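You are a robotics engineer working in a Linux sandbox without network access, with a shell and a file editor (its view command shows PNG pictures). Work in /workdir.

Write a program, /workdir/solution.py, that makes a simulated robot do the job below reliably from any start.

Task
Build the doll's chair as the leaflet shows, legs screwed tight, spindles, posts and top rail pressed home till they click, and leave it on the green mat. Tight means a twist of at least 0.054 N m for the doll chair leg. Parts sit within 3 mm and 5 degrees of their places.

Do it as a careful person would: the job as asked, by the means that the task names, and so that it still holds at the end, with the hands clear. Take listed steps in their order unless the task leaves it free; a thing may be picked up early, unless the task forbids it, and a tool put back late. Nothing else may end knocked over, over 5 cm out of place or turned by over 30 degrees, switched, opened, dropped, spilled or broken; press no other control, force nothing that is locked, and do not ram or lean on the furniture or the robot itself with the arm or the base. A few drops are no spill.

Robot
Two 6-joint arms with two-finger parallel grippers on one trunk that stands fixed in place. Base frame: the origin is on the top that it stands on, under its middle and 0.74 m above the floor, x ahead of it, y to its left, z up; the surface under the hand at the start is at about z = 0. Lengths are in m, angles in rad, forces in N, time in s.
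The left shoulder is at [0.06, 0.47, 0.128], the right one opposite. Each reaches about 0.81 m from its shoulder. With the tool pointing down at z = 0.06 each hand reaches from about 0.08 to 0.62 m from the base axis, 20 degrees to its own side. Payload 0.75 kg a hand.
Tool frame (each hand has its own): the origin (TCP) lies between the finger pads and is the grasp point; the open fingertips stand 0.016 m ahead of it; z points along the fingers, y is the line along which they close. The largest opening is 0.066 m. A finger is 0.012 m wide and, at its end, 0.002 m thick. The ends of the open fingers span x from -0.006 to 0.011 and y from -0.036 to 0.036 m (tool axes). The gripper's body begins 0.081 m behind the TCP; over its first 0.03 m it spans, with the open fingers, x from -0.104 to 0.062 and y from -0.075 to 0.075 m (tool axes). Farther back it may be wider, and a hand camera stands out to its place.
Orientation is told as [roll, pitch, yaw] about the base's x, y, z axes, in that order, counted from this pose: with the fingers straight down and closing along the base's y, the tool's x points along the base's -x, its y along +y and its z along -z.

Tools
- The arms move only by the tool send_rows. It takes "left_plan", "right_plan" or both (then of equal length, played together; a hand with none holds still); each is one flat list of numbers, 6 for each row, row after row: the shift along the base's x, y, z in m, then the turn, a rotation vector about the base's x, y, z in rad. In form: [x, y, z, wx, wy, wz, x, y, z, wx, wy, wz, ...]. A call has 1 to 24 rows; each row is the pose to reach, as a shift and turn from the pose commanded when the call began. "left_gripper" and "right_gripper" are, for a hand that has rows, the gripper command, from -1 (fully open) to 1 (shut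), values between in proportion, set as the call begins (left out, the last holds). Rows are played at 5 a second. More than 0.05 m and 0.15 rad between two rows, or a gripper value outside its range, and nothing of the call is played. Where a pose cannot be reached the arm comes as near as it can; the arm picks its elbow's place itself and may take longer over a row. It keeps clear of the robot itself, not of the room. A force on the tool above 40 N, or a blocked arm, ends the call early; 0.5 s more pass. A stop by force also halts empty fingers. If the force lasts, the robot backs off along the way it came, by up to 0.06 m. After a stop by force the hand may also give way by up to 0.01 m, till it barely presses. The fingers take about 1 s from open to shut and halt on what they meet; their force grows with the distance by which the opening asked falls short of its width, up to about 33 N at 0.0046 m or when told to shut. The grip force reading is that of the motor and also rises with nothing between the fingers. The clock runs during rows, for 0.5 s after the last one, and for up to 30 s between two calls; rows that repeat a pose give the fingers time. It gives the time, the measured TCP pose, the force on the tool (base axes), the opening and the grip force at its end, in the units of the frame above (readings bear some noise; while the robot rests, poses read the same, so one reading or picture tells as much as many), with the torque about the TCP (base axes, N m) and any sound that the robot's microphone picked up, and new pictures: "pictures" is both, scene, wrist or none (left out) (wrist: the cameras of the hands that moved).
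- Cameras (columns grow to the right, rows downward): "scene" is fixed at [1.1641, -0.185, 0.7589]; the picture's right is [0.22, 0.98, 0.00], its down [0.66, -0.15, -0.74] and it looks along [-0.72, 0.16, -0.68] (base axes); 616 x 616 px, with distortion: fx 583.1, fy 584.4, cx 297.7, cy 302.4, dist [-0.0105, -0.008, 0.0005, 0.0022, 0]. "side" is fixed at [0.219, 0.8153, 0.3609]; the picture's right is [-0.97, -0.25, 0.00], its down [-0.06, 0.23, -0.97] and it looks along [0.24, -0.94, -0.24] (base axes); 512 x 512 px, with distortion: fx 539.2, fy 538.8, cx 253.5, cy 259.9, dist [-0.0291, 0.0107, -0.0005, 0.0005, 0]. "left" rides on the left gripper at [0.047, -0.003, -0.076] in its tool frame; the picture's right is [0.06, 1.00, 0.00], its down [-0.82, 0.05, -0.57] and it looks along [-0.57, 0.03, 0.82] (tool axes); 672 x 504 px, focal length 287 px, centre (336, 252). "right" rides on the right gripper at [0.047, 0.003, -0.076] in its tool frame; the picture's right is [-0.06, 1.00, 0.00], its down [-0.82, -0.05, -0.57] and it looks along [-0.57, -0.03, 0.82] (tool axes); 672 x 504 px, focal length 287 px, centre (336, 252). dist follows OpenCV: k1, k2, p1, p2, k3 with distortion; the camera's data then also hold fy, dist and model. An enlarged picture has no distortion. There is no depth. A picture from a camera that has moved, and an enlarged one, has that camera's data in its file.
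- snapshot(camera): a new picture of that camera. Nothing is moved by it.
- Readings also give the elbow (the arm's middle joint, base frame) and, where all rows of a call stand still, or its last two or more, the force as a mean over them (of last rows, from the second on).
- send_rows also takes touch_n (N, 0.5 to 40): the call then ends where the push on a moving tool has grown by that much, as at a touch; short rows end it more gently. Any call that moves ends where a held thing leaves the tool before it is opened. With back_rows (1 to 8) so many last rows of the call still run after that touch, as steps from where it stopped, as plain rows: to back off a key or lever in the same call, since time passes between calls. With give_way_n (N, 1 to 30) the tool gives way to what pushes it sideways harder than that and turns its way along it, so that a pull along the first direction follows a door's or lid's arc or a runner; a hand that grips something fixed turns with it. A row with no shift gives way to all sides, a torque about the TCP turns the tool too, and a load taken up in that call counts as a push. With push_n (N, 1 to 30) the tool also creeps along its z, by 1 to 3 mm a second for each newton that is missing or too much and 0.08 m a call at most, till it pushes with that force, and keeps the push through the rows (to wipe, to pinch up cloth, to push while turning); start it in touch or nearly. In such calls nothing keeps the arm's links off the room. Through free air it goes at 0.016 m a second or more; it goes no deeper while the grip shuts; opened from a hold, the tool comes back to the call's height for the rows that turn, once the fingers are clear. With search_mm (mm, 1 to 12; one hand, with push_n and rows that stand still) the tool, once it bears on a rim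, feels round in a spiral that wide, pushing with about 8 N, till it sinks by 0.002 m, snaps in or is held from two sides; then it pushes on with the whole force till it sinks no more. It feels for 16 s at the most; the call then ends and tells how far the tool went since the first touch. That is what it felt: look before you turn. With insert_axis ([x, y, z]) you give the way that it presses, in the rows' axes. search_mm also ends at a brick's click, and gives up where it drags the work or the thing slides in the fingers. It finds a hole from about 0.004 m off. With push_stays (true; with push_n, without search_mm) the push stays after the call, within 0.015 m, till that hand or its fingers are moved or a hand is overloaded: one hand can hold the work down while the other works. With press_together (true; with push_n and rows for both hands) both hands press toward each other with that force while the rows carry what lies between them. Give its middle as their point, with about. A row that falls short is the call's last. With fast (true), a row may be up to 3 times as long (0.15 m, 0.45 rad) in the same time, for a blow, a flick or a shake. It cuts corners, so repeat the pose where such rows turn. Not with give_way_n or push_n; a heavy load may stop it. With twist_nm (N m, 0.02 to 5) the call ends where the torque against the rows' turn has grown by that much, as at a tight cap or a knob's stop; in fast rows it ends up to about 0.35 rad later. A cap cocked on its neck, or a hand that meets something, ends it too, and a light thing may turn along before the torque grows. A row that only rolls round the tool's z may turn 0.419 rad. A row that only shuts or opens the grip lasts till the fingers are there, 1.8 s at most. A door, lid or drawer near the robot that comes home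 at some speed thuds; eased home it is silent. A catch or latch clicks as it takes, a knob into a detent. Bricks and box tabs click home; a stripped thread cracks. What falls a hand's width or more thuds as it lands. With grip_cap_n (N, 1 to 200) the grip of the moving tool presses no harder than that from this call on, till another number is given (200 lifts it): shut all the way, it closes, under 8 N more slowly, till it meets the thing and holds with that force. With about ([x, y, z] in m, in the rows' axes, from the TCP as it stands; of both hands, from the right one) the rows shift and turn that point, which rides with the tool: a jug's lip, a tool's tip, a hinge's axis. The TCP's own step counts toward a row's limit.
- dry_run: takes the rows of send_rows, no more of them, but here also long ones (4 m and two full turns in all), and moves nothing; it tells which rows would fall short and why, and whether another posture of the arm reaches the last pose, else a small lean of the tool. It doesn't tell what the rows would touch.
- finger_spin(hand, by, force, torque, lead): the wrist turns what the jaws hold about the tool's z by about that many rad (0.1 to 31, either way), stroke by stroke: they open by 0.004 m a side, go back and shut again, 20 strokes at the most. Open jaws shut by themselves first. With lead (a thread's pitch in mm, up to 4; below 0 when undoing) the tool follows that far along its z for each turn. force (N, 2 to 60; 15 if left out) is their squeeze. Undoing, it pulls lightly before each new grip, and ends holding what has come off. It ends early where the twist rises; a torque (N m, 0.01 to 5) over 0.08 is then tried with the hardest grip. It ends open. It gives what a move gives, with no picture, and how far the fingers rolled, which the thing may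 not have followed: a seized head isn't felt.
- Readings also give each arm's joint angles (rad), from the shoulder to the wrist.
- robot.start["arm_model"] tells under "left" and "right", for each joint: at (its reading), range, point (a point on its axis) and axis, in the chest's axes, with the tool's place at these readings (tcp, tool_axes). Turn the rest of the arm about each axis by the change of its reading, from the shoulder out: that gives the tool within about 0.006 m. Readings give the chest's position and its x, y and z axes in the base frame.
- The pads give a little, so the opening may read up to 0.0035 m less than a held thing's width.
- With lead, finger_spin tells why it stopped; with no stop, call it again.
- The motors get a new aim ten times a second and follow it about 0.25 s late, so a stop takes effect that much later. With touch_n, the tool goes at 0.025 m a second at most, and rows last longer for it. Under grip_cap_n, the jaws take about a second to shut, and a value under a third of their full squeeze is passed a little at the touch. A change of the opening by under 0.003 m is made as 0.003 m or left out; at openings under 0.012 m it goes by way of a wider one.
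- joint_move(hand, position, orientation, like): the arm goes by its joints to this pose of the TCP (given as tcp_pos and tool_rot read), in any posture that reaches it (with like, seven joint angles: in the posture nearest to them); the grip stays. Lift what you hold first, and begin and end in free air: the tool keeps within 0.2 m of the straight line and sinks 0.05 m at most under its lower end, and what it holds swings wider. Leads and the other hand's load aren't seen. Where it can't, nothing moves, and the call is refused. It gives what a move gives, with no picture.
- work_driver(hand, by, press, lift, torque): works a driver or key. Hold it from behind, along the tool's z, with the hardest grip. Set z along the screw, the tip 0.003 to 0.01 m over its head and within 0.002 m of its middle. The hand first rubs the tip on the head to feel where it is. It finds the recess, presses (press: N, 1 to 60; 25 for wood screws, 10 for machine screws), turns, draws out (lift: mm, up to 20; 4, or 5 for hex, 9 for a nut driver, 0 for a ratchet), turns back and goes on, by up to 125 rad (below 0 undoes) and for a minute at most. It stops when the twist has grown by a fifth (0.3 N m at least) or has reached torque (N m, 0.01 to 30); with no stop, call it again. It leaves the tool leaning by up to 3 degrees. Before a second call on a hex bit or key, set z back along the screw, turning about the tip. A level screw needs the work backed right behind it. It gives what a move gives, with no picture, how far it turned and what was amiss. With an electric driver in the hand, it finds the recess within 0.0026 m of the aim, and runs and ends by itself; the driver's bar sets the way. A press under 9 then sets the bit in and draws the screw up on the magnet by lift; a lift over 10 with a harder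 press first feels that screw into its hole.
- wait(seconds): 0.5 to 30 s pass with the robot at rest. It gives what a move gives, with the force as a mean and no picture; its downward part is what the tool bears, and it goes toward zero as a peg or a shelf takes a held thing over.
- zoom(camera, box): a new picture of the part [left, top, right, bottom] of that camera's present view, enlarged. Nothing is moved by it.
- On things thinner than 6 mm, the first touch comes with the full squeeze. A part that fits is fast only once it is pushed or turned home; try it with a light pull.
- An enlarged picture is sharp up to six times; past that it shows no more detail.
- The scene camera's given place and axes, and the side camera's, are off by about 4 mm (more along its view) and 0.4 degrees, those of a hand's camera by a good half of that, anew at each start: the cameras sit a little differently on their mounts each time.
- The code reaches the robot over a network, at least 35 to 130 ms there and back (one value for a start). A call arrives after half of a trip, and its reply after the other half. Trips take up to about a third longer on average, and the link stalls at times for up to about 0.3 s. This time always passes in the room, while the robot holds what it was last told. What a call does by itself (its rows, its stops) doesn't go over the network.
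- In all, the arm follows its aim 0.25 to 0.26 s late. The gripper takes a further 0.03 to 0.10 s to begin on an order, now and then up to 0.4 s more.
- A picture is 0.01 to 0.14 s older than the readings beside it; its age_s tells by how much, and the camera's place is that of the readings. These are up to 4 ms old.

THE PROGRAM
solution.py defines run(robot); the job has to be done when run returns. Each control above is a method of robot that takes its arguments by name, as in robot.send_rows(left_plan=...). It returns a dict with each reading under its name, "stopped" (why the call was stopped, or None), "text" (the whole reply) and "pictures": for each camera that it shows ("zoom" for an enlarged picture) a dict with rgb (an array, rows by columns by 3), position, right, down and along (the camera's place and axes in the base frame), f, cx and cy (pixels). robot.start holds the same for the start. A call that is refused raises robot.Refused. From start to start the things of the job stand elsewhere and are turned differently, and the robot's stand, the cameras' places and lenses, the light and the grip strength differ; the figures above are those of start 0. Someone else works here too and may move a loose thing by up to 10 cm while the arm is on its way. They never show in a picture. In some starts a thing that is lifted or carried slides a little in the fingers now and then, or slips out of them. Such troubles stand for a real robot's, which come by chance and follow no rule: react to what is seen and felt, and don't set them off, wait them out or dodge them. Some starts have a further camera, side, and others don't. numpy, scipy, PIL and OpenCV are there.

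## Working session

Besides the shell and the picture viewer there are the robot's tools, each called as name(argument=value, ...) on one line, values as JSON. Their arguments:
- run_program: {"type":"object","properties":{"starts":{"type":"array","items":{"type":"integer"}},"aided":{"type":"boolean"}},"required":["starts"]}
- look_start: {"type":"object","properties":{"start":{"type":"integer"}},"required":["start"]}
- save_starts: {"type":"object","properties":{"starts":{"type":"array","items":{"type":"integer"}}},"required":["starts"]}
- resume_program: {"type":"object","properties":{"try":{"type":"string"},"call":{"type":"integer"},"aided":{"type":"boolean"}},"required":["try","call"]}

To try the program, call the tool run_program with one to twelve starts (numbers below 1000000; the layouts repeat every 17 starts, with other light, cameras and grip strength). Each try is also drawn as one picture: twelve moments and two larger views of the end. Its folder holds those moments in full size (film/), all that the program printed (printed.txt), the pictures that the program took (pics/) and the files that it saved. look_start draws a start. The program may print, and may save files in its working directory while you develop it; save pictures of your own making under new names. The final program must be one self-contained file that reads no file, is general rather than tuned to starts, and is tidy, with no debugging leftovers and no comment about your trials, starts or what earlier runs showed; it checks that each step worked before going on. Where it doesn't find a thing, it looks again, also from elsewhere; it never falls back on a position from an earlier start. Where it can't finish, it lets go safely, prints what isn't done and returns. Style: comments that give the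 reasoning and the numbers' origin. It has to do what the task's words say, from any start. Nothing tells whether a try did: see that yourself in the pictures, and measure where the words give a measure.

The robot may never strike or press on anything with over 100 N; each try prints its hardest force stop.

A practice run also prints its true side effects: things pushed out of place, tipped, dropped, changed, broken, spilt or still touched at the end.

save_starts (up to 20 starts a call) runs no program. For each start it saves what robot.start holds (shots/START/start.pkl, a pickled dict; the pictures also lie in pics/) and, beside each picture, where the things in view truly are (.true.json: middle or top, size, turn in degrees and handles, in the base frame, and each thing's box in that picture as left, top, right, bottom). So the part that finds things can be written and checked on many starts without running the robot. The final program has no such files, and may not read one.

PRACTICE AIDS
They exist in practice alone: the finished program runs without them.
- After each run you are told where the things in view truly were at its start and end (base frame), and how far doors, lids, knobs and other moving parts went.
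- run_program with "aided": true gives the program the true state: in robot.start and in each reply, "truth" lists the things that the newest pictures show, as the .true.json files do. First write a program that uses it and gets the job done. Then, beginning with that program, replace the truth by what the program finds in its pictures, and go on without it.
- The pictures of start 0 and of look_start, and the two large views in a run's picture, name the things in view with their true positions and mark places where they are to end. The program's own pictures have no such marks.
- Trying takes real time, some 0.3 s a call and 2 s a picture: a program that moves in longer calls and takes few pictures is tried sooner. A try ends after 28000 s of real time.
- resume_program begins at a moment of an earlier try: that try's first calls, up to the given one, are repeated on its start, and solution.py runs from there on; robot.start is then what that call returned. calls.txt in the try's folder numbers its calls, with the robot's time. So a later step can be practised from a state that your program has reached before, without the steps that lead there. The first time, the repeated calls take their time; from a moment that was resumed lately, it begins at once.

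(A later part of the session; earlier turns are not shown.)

```bash
cd /workdir && cat src/f_parts.py src/g_survey.py src/i_cell.py
```

```text
# ---------------------------------------------------------------- the parts
# All sizes were measured in calibrated close-ups of the kit.

MAT_TOP = 0.005
SEAT_SIZE = np.array([0.1632, 0.139, 0.022])
# Seat frame: origin in its middle, y to the back, z up when the chair stands.
INSERTS = np.array([[0.058, -0.048, -0.011], [-0.058, -0.048, -0.011], [0.052, 0.04, -0.011], [-0.052, 0.04, -0.011]])
INSERT_RADIUS = 0.007
HOLES = np.array([(x, 55 - 19 * (x / 64) ** 2, 11) for x in (-64, -42, -21, 0, 21, 42, 64)]) / 1000
HOLE_RADIUS = 0.0055  # of the mouths: 5 mm for a spindle, 6 mm for a post
ARC_RADIUS, ARC_ANGLE = 0.1186, 0.637  # the rail's middle line: its radius and half its angle
FLIPPED = rot(EX * np.pi)
ROUND = np.radians(np.arange(0, 360, 10))


def ring(radius, z, count=20):
    return np.array([radius * level(a) + z * EZ for a in np.linspace(0, 2 * np.pi, count, endpoint=False)])


def lathed(profile, tone):
    """A convex solid from pairs of height and radius in mm."""
    return np.vstack([ring(radius, z) for z, radius in profile]) / 1000, tone


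class Part:
    """A thing with a pose: on the table, or riding with a parent (an arm or the seat)."""
    name, shape, beads = "", [], np.zeros((0, 4))
    spins = [0.0]     # turns about its z axis that leave it the same
    rests = [pose()]  # the ways it can rest on the table
    tint = None       # a mix of red, green and blue in which it stands out from wood
    fast = False      # screwed or clicked home
    lost = False      # known not to be at its pose

    def __init__(self, T):
        self.parent, self.local = None, T

    @property
    def T(self):
        return self.local if self.parent is None else self.parent.T @ self.local

    @T.setter
    def T(self, T):
        self.local = T if self.parent is None else inv(self.parent.T) @ T

    def attach(self, parent):
        T, self.parent = self.T, parent
        self.T = T

    def rides_with(self, other):
        return self is other or self.parent is other or isinstance(self.parent, Part) and self.parent.parent is other

    def balls(self, T=None):
        return np.c_[apply(self.T if T is None else T, self.beads[:, :3]), self.beads[:, 3]]

    def corners(self):
        return apply(self.T, np.vstack([corners for corners, _ in self.shape]))

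    def obstacle(self):
        return balls(self.balls())


class Rod(Part):
    """Frame: origin at the tip that goes into the seat, z along it."""
    length = shank = girth = width = 0.0  # whole length, of the tip, greatest radius, width in the grip
    spins = ROUND

    @property
    def ends(self):
        return apply(self.T, [[0, 0, 0], [0, 0, self.length]])

    @property
    def rests(self):
        return [pose(EZ * 0.007), pose([-self.length / 2, 0, self.girth], rot(EY * np.pi / 2))]

    def obstacle(self):
        a, b = apply(self.T, [[0, 0, self.girth], [0, 0, self.length - self.girth / 2]])
        return capsule(a, b, self.girth)


class Leg(Rod):
    name, length, shank, girth, width = "leg", 0.132, 0.007, 0.0105, 0.0165
    shape = [lathed([(7, 9.7), (29, 10.5), (131.5, 8.3)], -1)]
    beads = beads((0, 0, 0.01), (0, 0, 0.124), 0.0105, 9)


TOP_TENON = lathed([(117, 3), (121, 3), (124, 1.4)], 1)


class Spindle(Rod):
    name, length, shank, girth, width = "spindle", 0.124, 0.009, 0.0054, 0.008
    shape = [lathed([(9, 4.8), (49, 5.4), (117, 4.0)], -1), TOP_TENON, lathed([(0, 2.3), (1.5, 3.5), (9, 3.5)], 1)]
    beads = beads((0, 0, 0.005), (0, 0, 0.119), 0.0055, 15)


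class Post(Rod):
    name, length, shank, girth, width = "post", 0.124, 0.009, 0.0074, 0.0115
    shape = [lathed([(9, 6.6), (49, 7.4), (117, 6.0)], -1), TOP_TENON, lathed([(0, 3.3), (1.5, 4.5), (9, 4.5)], 1)]
    beads = beads((0, 0, 0.007), (0, 0, 0.117), 0.0075, 12)


def seat_rim(z, inset=0.0):
    """The seat's outline: corners rounded by 42 mm at the back and 20 mm at the front."""
    half, points = SEAT_SIZE[:2] / 2, []
    for k, (signs, radius) in enumerate((((1, 1), 0.042), ((-1, 1), 0.042), ((-1, -1), 0.02), ((1, -1), 0.02))):
        middle = np.r_[(half - radius) * signs, z]
        points += [middle + (radius - inset) * level(a) for a in (k + np.linspace(0, 1, 9)) * np.pi / 2]
    return np.array(points)


class Seat(Part):
    name, width = "seat", SEAT_SIZE[2]
    shape = [(np.vstack([seat_rim(-0.011, 0.0015), seat_rim(-0.0095), seat_rim(0.0095), seat_rim(0.011, 0.0015)]), -1)]
    beads = np.vstack([beads((-x, y, 0), (x, y, 0), 0.012, 8)
                       for x, y in zip([0.068, 0.071, 0.071, 0.071, 0.071, 0.068, 0.05], np.linspace(-0.059, 0.059, 7))])

    def obstacle(self):
        return block(self.T, SEAT_SIZE)


def on_arc(angle):
    return ARC_RADIUS * np.array([np.sin(angle), np.cos(angle) - 1, 0])


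def rail_piece(*angles):
    pillar, tone = lathed([(-15, 8.2), (13, 8.2), (15, 6.2)], -1)
    return np.vstack([pillar + on_arc(angle) for angle in angles]), tone


class Rail(Part):
    """Frame: origin half way up at the top of its arc, which bulges toward y."""
    name, width, height, girth = "rail", 0.017, 0.03, 0.0082
    rests = [pose(EZ * 0.021), pose(EZ * 0.015)]  # on a tray and on the table
    shape = [rail_piece(a, a + ARC_ANGLE / 4) for a in np.arange(-4, 4) * ARC_ANGLE / 4]
    beads = np.array([np.r_[on_arc(a) + EZ * z, 0.009] for a in np.linspace(-ARC_ANGLE, ARC_ANGLE, 15) for z in (-0.007, 0.007)])


def rectangle(x, y, z):
    return np.array([(x, y, z), (-x, y, z), (-x, -y, z), (x, -y, z)])


class Tray(Part):
    """Frame: origin under its middle. A board with holes, the rack, holds rods upright in it."""
    name, width, half, floor, height = "tray", 0.005, np.array([0.125, 0.145]), 0.006, 0.016
    shape = [(np.vstack([rectangle(*half, 0), rectangle(*half, height)]), -0.5)]
    rack, slots, drawn = None, [], False

    def obstacle(self):
        back = inv(self.T)

        def distance(p):
            p = apply(back, p)
            outside = (np.abs(p[..., :2]) - self.half).max(-1)
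            rim = np.maximum(np.abs(outside + self.width / 2) - self.width / 2, p[..., 2] - self.height)
            return np.min([rim, np.maximum(outside, p[..., 2] - self.floor), type(self).rack(p)], axis=0)
        return distance


class LegTray(Tray):
    rack = block(pose([0, -0.05, 0]), [0.15, 0.125, 0.03])
    slots = [(Leg, (x, y, 0.008)) for x in (-0.045, 0.045) for y in (-0.0875, -0.0125)]


class UprightTray(Tray):
    rack = block(pose([0, -0.025, 0]), [0.2, 0.14, 0.03])
    slots = ([(Spindle, (x, -0.07, 0.007)) for x in (-0.075, -0.025, 0.025, 0.075)]
             + [(Post, (-0.06, 0.02, 0.007)), (Spindle, (0, 0.02, 0.007)), (Post, (0.06, 0.02, 0.007))])


class Mat(Part):
    name, size, tint = "mat", np.array([0.22, 0.2, MAT_TOP]), (-2, 3, -1)
    shape = [(rectangle(*size * [0.5, 0.5, 1]), 1)]

    def obstacle(self):
        return block(self.T, self.size * [1, 1, 2])


class Leaflet(Part):
    """Frame: origin on the table. An A3 sheet that faces -y leans back on a stand."""
    name, sheet, tint = "leaflet", pose([0, -0.024, 0.1335], rot(EX * 1.0725)), (-1.2, 0, 2)
    shape = [(np.array([(x, y, z) for x in (-0.21, 0.21) for y, z in ((-0.096, 0.002), (0.056, 0.265))]), 1)]

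    def obstacle(self):
        pieces = block(self.T @ self.sheet, [0.42, 0.297, 0.002]), block(self.T @ pose([0, 0.03, 0.06]), [0.42, 0.13, 0.12])
        return lambda p: np.minimum(pieces[0](p), pieces[1](p))


# ---------------------------------------------------------------- calibration

def upturned_seat(x, y, yaw):
    return pose([x, y, MAT_TOP + SEAT_SIZE[2] / 2], rot(EZ * yaw) @ FLIPPED)


def flat_place(T):
    return np.array([T[0, 3], T[1, 3], heading(T[:3, 0])])


def pair_up(expected, found, slip, tolerance):
    """Index pairs of expected and found points that agree after one common shift up to slip."""
    best = (0.0, np.zeros(0, int), np.zeros(0, int))
    for shift in (found[None] - expected[:, None]).reshape(-1, 3):
        gaps = np.linalg.norm((expected + shift)[:, None] - found, axis=2)
        near = np.flatnonzero(gaps.min(1) < tolerance)
        score = len(near) - gaps.min(1)[near].mean() / tolerance / 2 - norm(shift) / slip / 2
        if norm(shift) < slip and score > best[0]:
            best = (score, near, gaps.argmin(1)[near])
    return best[1:]


class Survey:
    """Fits the errors of both arms and all cameras to sightings of the seat's brass inserts."""

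    def __init__(self, owners):
        self.owners, self.sightings, self.places = owners, [], []

    def add(self, picture, points, pixels):
        """Points of the seat frame were seen at these pixels, with the seat at its latest place."""
        where = apply(upturned_seat(*self.places[-1]), points)
        # A pose reading errs by 0.15 mm and 0.5 mrad, for all points of a picture alike.
        noise = 0.15 ** 2 * np.eye(pixels.size)
        if picture.stance is not None:
            for step in np.diag([0.00015] * 3 + [0.0005] * 3):
                change = (picture.placed(stepped(picture.T, step)).project(where) - picture.project(where)).ravel()
                noise += np.outer(change, change)
        whiten = np.linalg.inv(np.linalg.cholesky(noise))
        self.sightings.append((picture, points, pixels, whiten, len(self.places) - 1))

    def misses(self):
        seats = [upturned_seat(*place) for place in self.places]
        return [whiten @ (p.placed(p.owner.camera(p.stance)).project(apply(seats[k], points)) - pixels).ravel()
                for p, points, pixels, whiten, k in self.sightings]

    def forget(self, first):
        """Drop the sightings from that one on, and what was learnt from them."""
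        del self.sightings[first:]
        for owner in self.owners:
            owner.correct(np.zeros(len(owner.SPREAD)))
        if self.sightings:
            self.solve(20)

    def solve(self, rounds):
        """Corrects the arms and cameras, and gives the seat's latest pose."""
        cuts = np.cumsum([len(owner.SPREAD) for owner in self.owners])

        def residuals(x):
            *errors, places = np.split(x, cuts)
            for owner, part in zip(self.owners, errors):
                owner.correct(part * owner.SPREAD)
            self.places = list(places.reshape(-1, 3) * 0.01)
            miss = np.concatenate(self.misses())
            return np.r_[miss / (1 + (miss / 3) ** 2) ** 0.25, x[:cuts[-1]]]

        x = np.concatenate([owner.errors / owner.SPREAD for owner in self.owners] + [np.ravel(self.places) / 0.01])
        residuals(least_squares(residuals, x, max_nfev=rounds, x_scale=100.0).x)
        return upturned_seat(*self.places[-1])


# ---------------------------------------------------------------- the work cell

PARKED = np.array([0, -0.3, 1.7, 0, 1.2, 0])  # high, and out of the scene camera's way
FIXTURES = [lambda p: p[..., 2], capsule((0, 0, 0), (0, 0, 1.1), 0.045)]  # the table and the trunk


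class Cell:
    """The arms, the cameras and what is known about the things on the table."""

    def __init__(self, robot):
        self.robot, self.parts = robot, []
        self.arms = self.left, self.right = Arm(self, "left"), Arm(self, "right")
        self.scene = FixedCamera(robot.start, "scene")
        self.draw = np.random.default_rng(1)
        self.seat, self.mat, self.leaflet = Seat(upturned_seat(0, 0, 0)), Mat(pose()), Leaflet(pose())
        self.clicks = 0

    def call(self, name, **arguments):
        try:
            reply = getattr(self.robot, name)(**arguments)
        except self.robot.Refused as refusal:
            raise Trouble(f"{name} was refused: {refusal}") from refusal
        for arm in self.arms:
            arm.read(reply)
        self.clicks += any(sound in str(reply.get("heard")) for sound in ("snap", "click"))
        return reply

    def other(self, arm):
        return self.left if arm is self.right else self.right

    def things(self, arm, but=()):
        """What the arm must keep off, apart from the other arm."""
        unknown = [] if self.leaflet in self.parts else [block(pose([0.55, 0, 0]), [0.76, 1.2, 0.54])]
        return FIXTURES + unknown + [part.obstacle() for part in self.parts
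                                     if not (part.rides_with(arm) or part in but or part.lost)]

    def obstacles(self, arm):
        return self.things(arm) + [balls(self.other(arm).balls())]

    def load(self, arm):
        return next((part for part in self.parts if part.parent is arm), None)

    def blockers(self, but=()):
        """Balls of all that may hide the parts named from a camera."""
        arms = [np.column_stack(arm.body(arm.q, np.vstack([PALM, finger_balls(arm.opening)]))) for arm in self.arms]
        return np.vstack(arms + [part.balls() for part in self.parts if part not in but and not part.lost])

    def look(self, owner, points=None, margin=0.01):
        """A new picture, enlarged on the points if there are any."""
        if points is None:
            return Picture(self.call("snapshot", camera=owner.name)["pictures"][owner.name], owner)
        view, points = owner.lens.placed(owner.camera()), np.reshape(points, (-1, 3))
        pixels = view.project(points)
        low, high = np.clip([pixels.min(0), pixels.max(0)], 0, view.size)
        share = np.max((high - low + 2 * margin / abs(view.pixel(points.mean(0)))) / view.size)
        span = view.size * np.clip(share, 1 / 6, 0.95)  # sharp up to six times
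        corner = np.clip((low + high - span) / 2, 0, view.size - span)
        box = [int(round(v)) for v in (*corner, *(corner + span))]
        return Picture(self.call("zoom", camera=owner.name, box=box)["pictures"]["zoom"], owner)

    def travel(self, arm, q, margin=0.03, **options):
        if q is None:
            raise Trouble(f"the {arm.name} arm cannot reach that far")
        arm.follow(arm.spaced(arm.route(arm.q, q, self.obstacles(arm), margin)), **options)

    def park(self, arm):
        self.travel(arm, PARKED)

    def viewpoints(self, arm, points, ranges, dips, count, obstacles):
        """Random free postures whose camera has the points in its picture, clear of its own fingers,
        from a range of distances and of angles below the level."""
        middle, hand, found = points.mean(0), arm.hand_balls, []
        fingers = finger_balls(arm.opening) + [0, 0, 0, 0.003]
        for _ in range(60 * count):
            axes = tool_axes(heading(middle - arm.shoulder) + self.draw.uniform(-1.2, 1.2),
                             self.draw.uniform(max(1.1 - dips[1], 0), 1.7 - dips[0]), self.draw.uniform(-3, 3))
            sight = axes @ unit([self.draw.uniform(-0.6, -0.15), self.draw.uniform(-0.25, 0.25), 1])
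            T = pose(middle - sight * self.draw.uniform(*ranges) - axes @ arm.mount[:3, 3], axes)
            q = arm.posture(T) if dips[0] < np.arcsin(-sight[2]) < dips[1] else None
            if q is None or q[4] < 0.35 or abs(q[3]) > 1.6:
                continue
            view = arm.lens.placed(T @ arm.mount)
            if (view.inside(view.project(points), 20).all() and in_sight(arm.mount[:3, 3], apply(inv(T), points), fingers).all()
                    and arm.clearance(q, obstacles, hand) > 0.04):
                found.append(q)
                if len(found) == count:
                    break
        return found

    def watch(self, arm, points, but, busy):
        """Bring the arm's camera to where it sees the points past all but the parts named, and is clear
        of the balls busy. Best is a near view at a right angle to the scene camera's."""
        middle, obstacles = points.mean(0), self.obstacles(arm) + [balls(busy)]
        worker = self.other(arm)
        blockers = np.vstack([busy[:len(worker.body(worker.q, PALM)[1])]] + [part.balls() for part in self.parts if part not in but])
        across = unit(middle - self.scene.camera()[:3, 3])

        def worth(q):
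            eye = arm.camera(q)[:3, 3]
            return (3 * in_sight(eye, points, blockers + [0, 0, 0, 0.003]).mean() - abs(unit(middle - eye) @ across)
                    - 2 * norm(middle - eye) - 0.12 * norm(q - arm.q))

        choice = self.viewpoints(arm, points, (0.2, 0.38), (0.2, 0.9), 40, obstacles)
        if not choice:
            raise Trouble(f"the {arm.name} camera finds no view")
        self.travel(arm, max(choice, key=worth))

    def shape_of(self, parts):
        """The solids of some parts in the first one's frame. The tenons of a fitted rod are left out."""
        return [(apply(inv(parts[0].T) @ part.T, corners), tone) for part in parts
                for corners, tone in part.shape[:1 if isinstance(part, Rod) and part.parent is self.seat else None]]

    def fit(self, parts, T, free, pictures):
        """The pose near T of the first of the parts, with the others riding on it, and its quality."""
        blockers = self.blockers(parts)
        for picture in pictures:
            picture.blockers = blockers
        return fit_shape(self.shape_of(parts), T, free, pictures)

    @property
    def work(self):
        """The seat and all that has been fitted to it."""
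        return [self.seat] + [part for part in self.parts if part.parent is self.seat]

    def look_at_work(self):
        """Pictures of the work from the scene camera and from the hands that have it in view."""
        corners = np.vstack([part.corners() for part in self.work])
        arms = [arm for arm in self.arms if arm.lens.inside(arm.lens.placed(arm.camera()).project(corners)).mean() > 0.5]
        pictures = [self.look(owner, corners, 0.03) for owner in [self.scene] + arms]
        self.keep("work", pictures, self.work)
        return pictures

    def place_work(self, pictures, about=None):
        """Find the work's place on the table anew by its outline, and finer by its open holes. It may
        have swung round a point."""
        seat, best = self.seat, (0.0,)
        for spread, swing in [(0.003, 0), (0.008, 0)] + [(0.008, a) for a in (0.2, -0.2, 0.4, -0.4, 0.6, 0.8)]:
            T = turned(seat.T, EZ * swing, seat.T[:3, 3] if about is None else about)
            T, quality = self.fit(self.work, T, sliding(T, spread, 10 * spread), pictures)
            best = max(best, (quality.mean(), T), key=lambda b: b[0])
            if best[0] > 0.5:
                break
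        self.note("work", mm(difference(best[-1], seat.T)), round(best[0], 2), swing)
        if best[0] < 0.38:
            return False
        T = best[1]
        if abs(T[2, 2]) < 0.9:
            seat.T = T
            return True
        marks, radius = (HOLES, HOLE_RADIUS) if T[2, 2] > 0 else (INSERTS, INSERT_RADIUS)
        marks, slopes, misses = apply(T, marks), [np.eye(3) * [0.2, 0.2, 0.02]], [np.zeros(3)]
        for picture in pictures:
            weight = 1 / np.hypot(1, picture.pixel(marks[0]) / 0.0004)
            for disc in find_discs(picture, pose(marks.mean(0)), 0.1, radius):
                mark = min(marks, key=lambda m: norm(m - disc))
                if norm(mark - disc) < 0.003:
                    slopes.append(weight * np.c_[np.eye(2), np.cross(EZ, mark - T[:3, 3])[:2]])
                    misses.append(weight * (disc - mark)[:2])
        x, y, yaw = np.linalg.lstsq(np.vstack(slopes), np.concatenate(misses), rcond=None)[0]
        self.note("discs", len(slopes) - 1, mm([x, y, yaw]))
        seat.T = stepped(T, np.array([x, y, 0, 0, 0, yaw]))
        return True

    def place_held(self, arm, part, pictures, spread=1.0):
        """Find how a part sits in the fingers: it can slide along the pads and swing about their normal."""
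        x, y, z = arm.T[:3, :3].T * spread
        T, quality = self.fit([part], part.T, freedoms(part.T, [x * 0.003, y * 0.001 / spread, z * 0.003],
                                              [x * 0.015, y * 0.06, z * 0.015], arm.T[:3, 3]), pictures)
        self.note("held", mm(difference(T, part.T)), quality.round(2))
        if np.sum(quality > 0.3) < 2:
            return False
        part.T = T
        return True
```

```bash
cd /workdir && cat src/i_find.py src/j_skills.py
```

```text
# ---------------------------------------------------------------- finding things

WORKSPACE = np.array([0.42, -0.08, 0]), 0.48  # middle and radius of what the hands can reach together


class Finder(Cell):
    """Finds the kit, calibrates the arms on it and keeps track of what has moved."""

    def glimpses(self, middle, reach):
        """Pictures of a patch of the table: the scene camera's, then the hands' from several places."""
        patch = middle + ring(reach + 0.05, 0, 8)
        yield self.look(self.scene, np.vstack([patch, patch + EZ * 0.1]) if reach < 0.3 else None)
        for arm in 2 * sorted(self.arms, key=lambda arm: norm(middle - arm.shoulder)):
            views = self.viewpoints(arm, middle[None], (0.3, 0.5), (0.8, 1.6), 4, self.obstacles(arm))
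            if views and self.load(arm) is None:
                self.travel(arm, min(views, key=lambda q: norm(q - arm.q)))
                picture = self.look(arm)
                self.park(arm)
                yield picture

    def seek(self, parts, middle, reach, step, rests=None):
        """Find a part, with those that ride on it, within reach of a point, trying places a step apart."""
        first = parts[0]
        for picture in self.glimpses(middle * [1, 1, 0], reach):
            picture = picture.tinted(first.tint)
            picture.blockers = self.blockers(parts)
            likely = search(picture, self.shape_of(parts), rests or first.rests, middle * [1, 1, 0], reach, step)
            T, quality = max((self.fit(parts, T, sliding(T, step, 0.06), [picture]) for T in likely), key=lambda fit: fit[1][0])
            self.note("seek", first.name, picture.owner.name, mm(flat_place(T)), quality.round(2))
            if quality[0] > 0.48:
                first.T = T
                self.keep("seek", [picture], parts)
                self.parts += [part for part in parts if part not in self.parts]
                return
        raise Trouble(f"the {first.name} is not to be seen")

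    def confirm(self, parts, picture=None, spread=0.008):
        """Whether a part, with those that ride on it, is still about where it was, as far as the scene
        camera can tell. Corrects its place."""
        first, corners = parts[0], np.vstack([part.corners() for part in parts])
        picture = picture or self.look(self.scene, corners, 0.03)
        if np.mean(in_sight(picture.eye, corners, self.blockers(parts)) & picture.inside(picture.project(corners))) < 0.3:
            return True
        T, quality = self.fit(parts, first.T, sliding(first.T, spread, 0.03), [picture.tinted(first.tint)])
        if quality[0] < 0.6 or norm(T[:3, 3] - first.T[:3, 3]) > 0.003: self.note("confirm", first.name, mm(difference(T, first.T)[[0, 1, 5]]), quality.round(2))
        if quality[0] > 0.45:
            first.T = T
        return quality[0] > 0.45

    def locate(self, parts, rests=None):
        """Find a part where it was, else as far around as it may have been moved, else anywhere."""
        first = parts[0]
        if first.lost or not self.confirm(parts):
            try:
                self.seek(parts, first.corners().mean(0), 0.15, 0.006, rests)
            except Trouble:
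                self.seek(parts, *WORKSPACE, 0.008, rests)
            first.lost = False
            self.confirm(parts)

    def find_kit(self):
        self.parts = []
        self.seek([self.leaflet], *WORKSPACE, 0.016)
        self.seek([self.mat], *WORKSPACE, 0.012)
        self.seek([self.seat], self.mat.T[:3, 3], 0.15, 0.008, [upturned_seat(0, 0, 0)])
        self.tray = LegTray(pose())
        for tray in (self.tray, UprightTray(pose())):
            rods = [kind(pose(place)) for kind, place in tray.slots]
            for rod in rods:
                rod.attach(tray)
            self.seek([tray] + rods, *WORKSPACE, 0.012)
        rail = Rail(pose())
        self.seek([rail], self.tray.T[:3, 3], 0.3, 0.008)
        rail.attach(self.tray)

    def check_tray(self, tray):
        """See that what should be on a tray is there, and find what has gone."""
        picture = self.look(self.scene, np.vstack([tray.corners(), tray.corners() + EZ * 0.12]), 0.02)
        contents = [part for part in self.parts if part.parent is tray]
        rods = [part for part in contents if isinstance(part, Rod)]
        if len(rods) > 2:  # they show the tray's place better than its pale rim does
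            T, quality = self.fit(rods, rods[0].T, sliding(rods[0].T, 0.008, 0.03), [picture])
            tray.T = T @ inv(rods[0].local) if quality[0] > 0.5 else tray.T
        for part in contents:
            if not self.confirm([part], picture, 0.003):
                part.attach(None)
                self.locate([part])

    def take_stock(self):
        """Look at all that is not in a hand or part of the work."""
        for part in sorted(self.parts, key=lambda part: part.lost):
            if isinstance(part, Tray):
                self.check_tray(part)
            elif part.parent is None and part is not self.seat:
                self.locate([part])

    def sight_inserts(self, owner, margin):
        """A close picture of the seat's inserts, which of them it shows, and where they seem to be."""
        inserts = apply(self.seat.T, INSERTS)
        picture = self.look(owner, inserts, margin)
        found = find_discs(picture, pose(inserts.mean(0)), 0.14, INSERT_RADIUS)
        mine, theirs = pair_up(inserts, found, 0.045, 0.015)
        return picture, INSERTS[mine], picture.project(found[theirs])

    def calibrate(self, arm, survey, count=10):
        """Look at the inserts from postures that differ as much as they can. Tells whether that worked
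        and the seat lay still meanwhile."""
        self.locate([self.seat], rests=[upturned_seat(0, 0, 0)])
        fixed, marks, pixels = self.sight_inserts(self.scene, 0.03)
        choice = self.viewpoints(arm, apply(self.seat.T, INSERTS), (0.2, 0.36), (0.55, 1.6), 80, self.obstacles(arm))
        if len(marks) < 3 or not choice:
            return False
        survey.places.append(flat_place(self.seat.T))
        survey.add(fixed, marks, pixels)
        chosen = [min(choice, key=lambda q: abs(q[5]) + abs(q[3]))]
        while len(chosen) < count:
            chosen.append(max(choice, key=lambda q: min(norm((q - c) * [3, 3, 2, 1.5, 1.5, 0.5]) for c in chosen)))
        seen = 0
        for q in sorted(chosen, key=lambda q: q[5]):
            self.travel(arm, q, 0.04)
            sighting = self.sight_inserts(arm, 0.025 if seen else 0.05)
            if len(sighting[1]) >= 3:
                seen += 1
                survey.add(*sighting)
                if seen in (1, 3):
                    self.seat.T = survey.solve(6)
        self.park(arm)
        self.seat.T = survey.solve(20)
        fixed, marks, pixels = self.sight_inserts(self.scene, 0.03)
        marks = apply(self.seat.T, marks)
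        self.note("calibrated", arm.name, seen, [round(float(np.sqrt(np.mean(m ** 2))), 1) for m in survey.misses()])
        return seen > count / 2 and len(marks) >= 3 and np.abs(fixed.at_height(pixels, marks[0, 2]) - marks).max() < 0.001

    def calibrate_arms(self):
        survey = Survey([*self.arms, self.scene])
        for arm in self.arms:
            for _ in range(3):
                sound = len(survey.sightings)
                if self.calibrate(arm, survey):
                    break
                survey.forget(sound)
            else:
                raise Trouble(f"the {arm.name} camera does not see the seat's inserts")


# ---------------------------------------------------------------- handling

BACK = pose([0, 0, -0.05])  # a grip is approached and left along the fingers
HOVER = 0.035
FLANK = np.array([0.0115, 0, 0.002])  # on the lower side of the shut fingers, which is level at a tilt of 1.3


def spin(angle):
    return pose(axes=rot(EZ * angle))


def rod_grip(height, tilt, depth=0.0):
    """Tool pose in a rod's frame; the rod passes at that height, depth ahead of the TCP."""
    axes = tool_axes(0, tilt)
    return pose(EZ * height - axes[:, 2] * depth, axes)


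def shallow_grips(kind, height, tilts):
    """Grips with the fingertips' lowest corner level with the side of a rod, to take it when it lies."""
    return [(rod_grip(height, tilt, FINGERTIP - (0.9 * kind.girth - 0.007 * np.cos(tilt)) / np.sin(tilt)) @ spin(roll), 0.3 + 0.2 * tilt)
            for tilt in tilts for roll in (0, np.pi)]


class Hands(Finder):
    """Skills that need one arm to work and the other to watch or hold."""

    def best_spin(self, arm, part, T, grip, obstacles, play):
        """Rating and tool pose of the best way to have a grip on a part at T, with that play of the fingers."""
        options = [T @ spin(angle) @ grip for angle in part.spins]
        graze = 0.007 * (abs(T[2, 2]) < 0.5)  # for a lying rod the fingertips have to come down on the table
        ratings = [arm.rate([G @ BACK, shifted(G, EZ * graze), shifted(G, EZ * HOVER)], obstacles, part.width + play) for G in options]
        if graze:
            ratings = [rating if G[2, 3] + FINGERTIP * G[2, 2] > T[2, 3] - 0.001 - part.girth else -1 for rating, G in zip(ratings, options)]
        return max(ratings), options[int(np.argmax(ratings))]

    def plan_grip(self, arm, parts, goal, grips):
        """Rating, part and tool pose of the best way to take one of some like parts so that it can be put
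        at the goal. Grips are tool poses in the part's frame, each with its merit."""
        best = (0.0, None, None)
        for grip, merit in sorted(grips, key=lambda g: -g[1]):
            if merit <= best[0]:
                break
            place, _ = self.best_spin(arm, parts[0], goal, grip, self.things(arm, parts[:1]), 0.004)
            for part in parts:
                if place * merit > best[0]:
                    pick, G = self.best_spin(arm, part, part.T, grip, self.things(arm, [part]), 0.02)
                    best = max(best, (min(pick, place) * merit, part, G), key=lambda b: b[0])
        return best

    def pick(self, arm, part, G, force):
        """Take a part in the tool pose G, after a last look from close by."""
        grip = inv(part.T) @ G
        self.travel(arm, arm.posture(G @ BACK), **arm.jaws(part.width + 0.02))
        pictures = [self.look(owner, part.corners(), 0.025) for owner in (arm, self.scene)]
        tip = 0.005 if isinstance(part.parent, Tray) else 0.05  # astray, it may lie on something
        T, quality = self.fit([part], part.T, freedoms(part.T, [EX * 0.006, EY * 0.006, EZ * (0.001 + 0.1 * tip)],
                                                       [EX * tip, EY * tip, EZ * 0.05]), pictures)
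        self.note("pick", part.name, mm(difference(T, part.T)), quality.round(2))
        self.keep("pick", pictures, [part], T)
        if quality.mean() < 0.4:
            raise Trouble(f"the {part.name} is not where it was")
        part.T = T
        arm.glide(T @ grip, 0.008)
        arm.settle(T @ grip, tolerance=0.001, tries=4)
        arm.take(part, force)
        part.attach(arm)
        arm.glide(shifted(arm.T, EZ * HOVER), 0.006)

    def carried_to(self, arm, part, T):
        """The tool pose that puts a held part at T with the least turn."""
        now = part.T
        turn = between(now[:3, 2], T[:3, 2]) if isinstance(part, Rod) else difference(T, now)[3:]
        return shifted(turned(arm.T, turn, now[:3, 3]), T[:3, 3] - now[:3, 3])

    def bring(self, arm, part, T):
        """The posture that holds a part just above a pose."""
        rating, G = self.best_spin(arm, part, T, inv(part.local), self.things(arm), 0.004)
        if rating <= 0:
            raise Trouble(f"no room for the hand with the {part.name}")
        return arm.posture(shifted(G, EZ * HOVER))

    def offer(self, arm, part, mouth):
        """Hold a part over its place (mouth: its pose in the seat's frame as it first touches) and
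        measure both with the scene camera and the other hand's."""
        T = self.seat.T @ mouth
        q = self.bring(arm, part, T)
        points = np.vstack([T[:3, 3], apply(self.seat.T, mouth[:3, 3] * [1, 1, 0.1]), apply(shifted(T, EZ * HOVER), part.beads[::3, :3])])
        self.watch(self.other(arm), points, [part, self.seat], arm.balls(q))
        self.travel(arm, q)
        arm.settle(arm.forward(q), tolerance=0.002, tries=2)
        self.inspect(arm, part)

    def lay(self, arm, part, T):
        """Put a held part down."""
        self.travel(arm, self.bring(arm, part, T), 0.02)
        self.place_held(arm, part, [self.look(owner, part.corners()) for owner in (self.scene, arm)])
        G = self.carried_to(arm, part, T)
        arm.glide(shifted(G, EZ * 0.008))
        arm.settle(shifted(G, EZ * 0.005), tolerance=0.002, tries=2)
        arm.glide(shifted(G, -EZ * 0.002), 0.002, free=False)
        part.parent, part.local = None, T
        self.release(arm, part, 0.02)

    def inspect(self, arm, part):
        both = np.vstack([part.corners(), self.seat.corners()])
        pictures = [self.look(owner, both) for owner in (self.scene, self.other(arm))]
        if not self.place_work(pictures):
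            raise Trouble("the seat is not where it was")
        pictures.append(self.look(arm, part.corners()))
        found = any(self.place_held(arm, part, pictures, spread) for spread in (1, 4))
        self.keep("inspect", pictures, [part] + self.work)
        if not found:
            raise Trouble(f"the {part.name} is not in the fingers")

    def enter(self, arm, rod, mouth, depth):
        """Lower a held rod until its tip has sunk that far into its hole."""
        for _ in range(3):
            T = self.seat.T @ mouth
            G, tip = self.carried_to(arm, rod, T), rod.local[:3, 3]
            arm.glide(shifted(G, EZ * 0.008))
            arm.settle(shifted(G, EZ * 0.008), tip, 0.001, 3)
            miss = arm.settle(shifted(G, EZ * 0.003), tip)
            arm.glide(shifted(G, -EZ * (depth + 0.003)), 0.002, free=False)
            if T[2, 3] - rod.T[2, 3] < depth - 0.001:
                self.push(arm, shifted(G, -EZ * depth), rod.T[:3, 3], 9)
            sunk = T[2, 3] - rod.T[2, 3]
            self.note("enter", mm([miss, sunk]), mm(rod.T[:3, 3] - T[:3, 3]))
            if sunk > depth - 0.002:
                self.inspect(arm, rod)
                off = apply(inv(self.seat.T @ mouth), rod.T[:3, 3])
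                self.note("entered", mm(off))
                if norm(off[:2]) < 0.003 and off[2] < 0.0024 - depth:
                    return
            arm.glide(shifted(G, EZ * 0.02))
            self.inspect(arm, rod)
        raise Trouble(f"the {rod.name} does not go into its hole")

    def release(self, arm, part, play, back=BACK):
        """Open the fingers by some play and draw them off."""
        arm.grip(arm.opening + play)
        arm.glide(arm.T @ back, 0.007)

    def plan_hold(self, arm, spots, busy):
        """Rating, spot and tool pose of the best way to press on the seat with the fingertips, at one of
        some spots with their merit, keeping clear of the balls busy."""
        obstacles, best = self.things(arm, [self.seat]) + [balls(busy)], (0.0, None, None)
        for spot, merit in sorted(spots, key=lambda s: -s[1]):
            for aside in (0, 0.3, -0.3, 0.6, -0.6, 0.9, -0.9):
                for tilt, roll in itertools.product((0.4, 0.6, 0.8, 1.0), (0, np.pi)):
                    worth = merit * (1 - 0.1 * abs(aside))
                    axes = tool_axes(heading(spot - arm.shoulder) + aside, tilt, roll)
                    G = pose(spot - axes @ [-0.006 if roll else 0.008, 0, FINGERTIP], axes)  # the tip's lowest corner
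                    if worth > best[0]:
                        best = max(best, (worth * arm.rate([shifted(G, EZ * 0.03), G], obstacles, 0.014), spot, G), key=lambda b: b[0])
        return best

    def hold_down(self, arm, spots, busy, force):
        rating, spot, G = self.plan_hold(arm, spots, busy)
        if G is None:
            raise Trouble("no room to hold the seat")
        self.note("hold", round(rating, 2), mm(spot))
        self.travel(arm, arm.posture(shifted(G, EZ * 0.03)), 0.02, **arm.jaws(0.014))
        arm.glide(shifted(G, EZ * 0.008))
        arm.settle(shifted(G, EZ * 0.004), tolerance=0.002, tries=3)
        arm.glide(G, 0.002, free=False)
        arm.command([arm.aim + share * arm.lean(spot, -EZ * force) for share in (0.3, 0.6, 1)])
        self.note("held down", mm(difference(arm.T, G)[:3]))
        if arm.T[2, 3] < G[2, 3] - 0.005:
            raise Trouble("the fingertips missed the seat")

    def let_up(self, arm):
        arm.glide(shifted(arm.T, EZ * 0.03), 0.008)

    def push(self, arm, G, point, most):
        """Push down on a point with a force that grows up to the most, or till something clicks, and keep
        the hand from drifting aside from G. Gives how far below G it got."""
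        q, trim, clicks = arm.inverse(G, arm.q), np.zeros(6), self.clicks
        rest = q - arm.lag(q, arm.way)
        for force in np.arange(3, most + 1, 3):
            arm.command([rest + trim + arm.lean(point, -EZ * force)])
            miss = difference(G, arm.T)
            self.note("push", force, mm(miss), arm.force)
            # At a reading of 40 N the robot would stop by itself and lose its aim.
            if self.clicks > clicks or miss[2] > 0.012 or norm(arm.force) > 33:
                break
            trim += 0.6 * np.linalg.solve(arm.jacobian(arm.q, arm.T[:3, 3]), miss * [1, 1, 0, 1, 1, 1])
        arm.command([rest + share * (arm.aim - rest) for share in (0.66, 0.33, 0)])
        arm.relax()
        return miss[2]

    def press_top(self, arm, part, top, travel):
        """Press a part home with the flank of the shut fingers; a grip slides on it at 22 N. Its top is at
        that point and has that far to go."""
        obstacles, options = self.things(arm, [part]), []
        for tilt, angle in itertools.product((1.2, 1.3), ROUND):
            axes = tool_axes(heading(arm.T[:3, 2]) + angle, tilt)
            G = pose(top - axes @ FLANK, axes)
            rating = min(arm.rate([shifted(G, EZ * 0.015), G], obstacles, 0.0), 0.5) * (1 - 0.2 * abs(wrap(angle)))
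            options.append((rating, G))
        rating, G = max(options, key=lambda option: option[0])
        if rating <= 0:
            raise Trouble(f"no room to press the {part.name}")
        self.travel(arm, arm.posture(shifted(G, EZ * 0.015)), 0.01, **arm.jaws(0))
        arm.settle(shifted(G, EZ * 0.004), FLANK, 0.001, 4)
        arm.glide(G, 0.002, free=False)
        clicks = self.clicks
        sunk = self.push(arm, G, top, 48)
        self.note("pressed", round(rating, 2), mm(sunk), self.clicks - clicks, self.true(part))
        arm.glide(shifted(G, EZ * 0.025))
        if self.clicks == clicks and abs(sunk - travel - 0.0005) > 0.002:  # a click between two calls goes unheard
            raise Trouble(f"the {part.name} does not click home")

    def loose(self, kind, arm):
        """Parts of a kind that are not fitted yet, the nearest to the arm first."""
        found = [part for part in self.parts if isinstance(part, kind) and part.parent is not self.seat]
        return sorted(found, key=lambda part: norm(part.T[:3, 3] - arm.shoulder))

    def free_places(self, arm, part):
        """Random poses in which a part can lie on a tray or on the table, among the other things and in
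        the scene camera's sight."""
        trays = [tray for tray in self.parts if isinstance(tray, Tray)]
        known = np.vstack([thing.corners() for thing in trays + [self.mat, self.leaflet]])
        hull, things = cv2.convexHull(np.float32(known[:, :2])), self.things(arm, [part])
        work, view = np.vstack([fitted.balls() for fitted in self.work]), self.scene.lens
        for _ in range(6000):
            T = pose(arm.shoulder * [1, 1, 0] + self.draw.uniform(0.3, 0.6) * level(self.draw.uniform(-1.5, 1.5)))
            on_tray = any(np.all(np.abs(apply(inv(tray.T), T[:3, 3])[:2]) < tray.half) for tray in trays)
            T = shifted(T @ spin(self.draw.uniform(0, 2 * np.pi)) @ part.rests[-1], EZ * Tray.floor * on_tray)
            points = part.balls(T)[:, :3] + EZ * 0.005  # raised clear of what it lies on
            if (all(cv2.pointPolygonTest(hull, point[:2].tolist(), False) > 0 for point in points[[0, -1]])
                    and min(thing.obstacle()(points).min() for thing in (self.mat, self.leaflet)) > 0.04
                    and min((distance(points) - part.beads[:, 3]).min() for distance in things) > 0.003
                    and in_sight(view.eye, points, work).all() and view.inside(view.project(points)).all()):
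                yield T

    def plan_restage(self, carrier, arm, part, goal, grips, least):
        """Rating, place and first grip of a way to lay a part down from where it can be taken to its goal."""
        now, best = part.T, (least, None, None)
        ahead = [(grip, merit) for grip, merit in grips if self.best_spin(arm, part, goal, grip, self.things(arm, [part]), 0.004)[0] > 0.1]
        for count, T in enumerate(itertools.islice(self.free_places(carrier, part), 300)):
            part.T = T
            second = self.plan_grip(arm, [part], goal, ahead)[0]
            part.T = now
            if second > best[0]:
                first, _, G = self.plan_grip(carrier, [part], T, grips)
                best = max(best, (min(first, second), T, G), key=lambda b: b[0])
            if best[0] > 0.7 - count / 400:
                break
        return best

    def fetch(self, arm, kind, goal, grips, force):
        """Get a part of a kind into the fingers, in a grip with which it can be put at the goal."""
        if self.load(arm) is not None:
            return self.load(arm)
        for tray in {part.parent for part in self.loose(kind, arm)} - {None}:
            self.check_tray(tray)
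        rating, part, G = self.plan_grip(arm, self.loose(kind, arm), goal, grips)
        if rating < 0.15:
            stray = self.loose(kind, arm)[0]
            for carrier in (arm, self.other(arm)):
                better, T, first = self.plan_restage(carrier, arm, stray, goal, grips, 2 * rating)
                self.note("restage", carrier.name, round(rating, 2), round(better, 2), T is not None and mm(flat_place(T)))
                if T is not None:
                    self.pick(carrier, stray, first, force)
                    self.lay(carrier, stray, T)
                    self.park(carrier)
                    self.locate([stray])
                    rating, part, G = self.plan_grip(arm, [stray], goal, grips)
                    break
        if G is None:
            raise Trouble(f"no grip on the {kind.name}")
        self.note("fetch", kind.name, round(rating, 2))
        self.pick(arm, part, G, force)
        return part
```

```bash
cd /workdir && cat src/j_work.py
```

```text
# ---------------------------------------------------------------- moving the work

LEG_GRIP = 0.106  # above the stud's tip
STOOL_HEIGHT = SEAT_SIZE[2] + Leg.length - Leg.shank
WIDE_BACK = pose([0, 0, -0.07])
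Move = collections.namedtuple("Move", "rating arm grip part path")  # the grip is a tool pose in the seat's frame


class Mover(Hands):
    """Carries the seat with all that is fitted to it. It is lifted: sliding it round takes more twist
    than a grip on a leg can give."""

    def leg_grips(self):
        """The fingers close along the line to the seat's middle, so that its weight bears on the pads and
        not on their friction."""
        return [(leg.local @ spin(heading(inv(leg.local)[:3, 3]) + angle) @ rod_grip(LEG_GRIP, tilt), leg, 1 - abs(tilt))
                for tilt in (0, 0.3, -0.3) for leg in self.work if isinstance(leg, Leg) for angle in (np.pi / 2, -np.pi / 2)]

    def edge_grips(self):
        """The fingers lie 45 mm deep on the seat's faces, half way between two legs."""
        grips, seat = [], block(np.eye(4), SEAT_SIZE)
        for side, slant, face in itertools.product(range(4), np.radians(np.arange(-40, 41, 10)), (EZ, -EZ)):
            out = level(side * np.pi / 2 + slant)
            grip = pose(level(side * np.pi / 2) * SEAT_SIZE / 2 - 0.03 * out, np.c_[np.cross(out, face), face, -out])
            if np.min(seat(apply(grip, PALM[:, :3])) - PALM[:, 3]) > 0.005:
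                grips.append((grip, self.seat, 1 - 0.2 * abs(slant)))
        return grips

    def hops(self, goal, around):
        """Paths of the seat, 25 mm clear of the mat, to over a goal, each with a rating of its room."""
        start, back = self.seat.T, inv(self.seat.T)
        load = np.vstack([part.balls(back @ part.T) for part in self.work])
        step = difference(goal, start)
        for whole_turn in (0, 2 * np.pi)[:1 + (norm(step[3:]) > 2.5)]:
            path, room = [], 1.0
            for share in np.linspace(0, 1, 13):
                T = stepped(start, share * (step - whole_turn * np.r_[0, 0, 0, unit(step[3:])]))
                path.append(shifted(T, EZ * max(MAT_TOP + 0.025 - np.min(apply(T, load[:, :3])[:, 2] - load[:, 3]), 0)))
                room = min(room, *((distance(apply(path[-1], load[:, :3])) - load[:, 3]).min() / 0.02 for distance in around))
            yield path + [goal], room

    def plan_move(self, arms, grips, goals, least=0.0):
        """The best way to bring the seat to one of the goals (poses with their merit), or None."""
        best, hops = None, {}
        for arm in arms:
            around = self.things(arm, self.work)
            for grip, part, firm in grips:
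                G, opening = self.seat.T @ grip, part.width + 0.028
                first = arm.rate([G @ WIDE_BACK, G], self.things(arm, [part]), opening)
                for index, (goal, worth) in sorted(enumerate(goals), key=lambda g: -g[1][1]):
                    merit = firm * worth
                    if first * merit <= least:
                        break
                    ends = min(first, arm.rate([goal @ grip, goal @ grip @ WIDE_BACK], around, opening))
                    if ends * merit <= least:
                        continue
                    hops[index] = hops.get(index) or list(self.hops(goal, around))
                    for path, room in hops[index]:
                        rating = merit * min(ends, room, arm.rate([G] + [T @ grip for T in path], around, part.width))
                        if rating > least:
                            least, best = rating, Move(rating, arm, grip, part, path)
        return best

    def stand_by(self, move):
        """Bring the other arm to watch while one makes a move."""
        back = inv(self.seat.T)
        work = [part.balls(T @ back @ part.T) for part in self.work for T in move.path]
        hand = [move.arm.balls(move.arm.posture(T @ move.grip)) for T in move.path[::-1] + [self.seat.T]]
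        self.watch(self.other(move.arm), apply(move.path[-1], INSERTS), self.work, np.vstack(hand + work))

    def place_aloft(self):
        """Find how the work hangs in the hand that holds it."""
        seat, pictures = self.seat, self.look_at_work()
        for spread in (1, 3):
            T, quality = self.fit(self.work, seat.T, spread * freedoms(seat.T, np.eye(3) * 0.005, np.eye(3) * 0.04), pictures)
            self.note("aloft", mm(difference(T, seat.T)), quality.round(2))
            if quality.mean() > 0.42:
                seat.T = T
                self.keep("aloft", pictures, self.work)
                return
        raise Trouble("the work does not hang as it should")

    def take_work(self, move):
        arm, seat = move.arm, self.seat
        self.travel(arm, arm.posture(seat.T @ move.grip @ WIDE_BACK), 0.02, **arm.jaws(move.part.width + 0.028))
        if seat.parent is not None:
            self.place_aloft()
        elif not self.place_work(self.look_at_work()):
            raise Trouble("the seat is not where it was")
        arm.glide(seat.T @ move.grip, 0.008)
        arm.settle(seat.T @ move.grip, tolerance=0.001, tries=4)
        arm.take(move.part, 200)
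        self.note("taken", arm.opening, mm(difference(arm.T, seat.T @ move.grip)))
        seat.attach(arm)

    def leave_work(self, move):
        move.arm.bias = move.arm.unloaded  # what it has learnt since is the sag under the load
        move.arm.relax()
        self.release(move.arm, move.part, 0.028, WIDE_BACK)

    def carry_work(self, move):
        arm, grip = move.arm, inv(self.seat.local)
        arm.glide(move.path[0] @ grip, 0.004)
        arm.glide([T @ grip for T in move.path[1:-1]], 0.012)
        self.note("carried", arm.opening, mm(difference(arm.T, move.path[-2] @ grip)), mm(self.seat.T[:3, 3]), self.true(self.seat))
        if not arm.holds():
            raise Trouble("the work slipped out of the fingers")

    def set_down(self, move):
        arm, seat = move.arm, self.seat
        self.place_aloft()
        arm.glide(shifted(move.path[-1] @ inv(seat.local), -EZ * 0.002), 0.003, free=False)
        seat.parent, seat.local = None, move.path[-1]
        self.leave_work(move)
        if not self.place_work(self.look_at_work(), arm.T[:3, 3]):
            raise Trouble("the seat is not where it should be")

    def move_work(self, arms, grips, goals):
        move = self.plan_move(arms, grips, goals)
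        if move is None:
            raise Trouble("no way to move the work")
        self.stand_by(move)
        self.take_work(move)
        self.carry_work(move)
        self.set_down(move)
```

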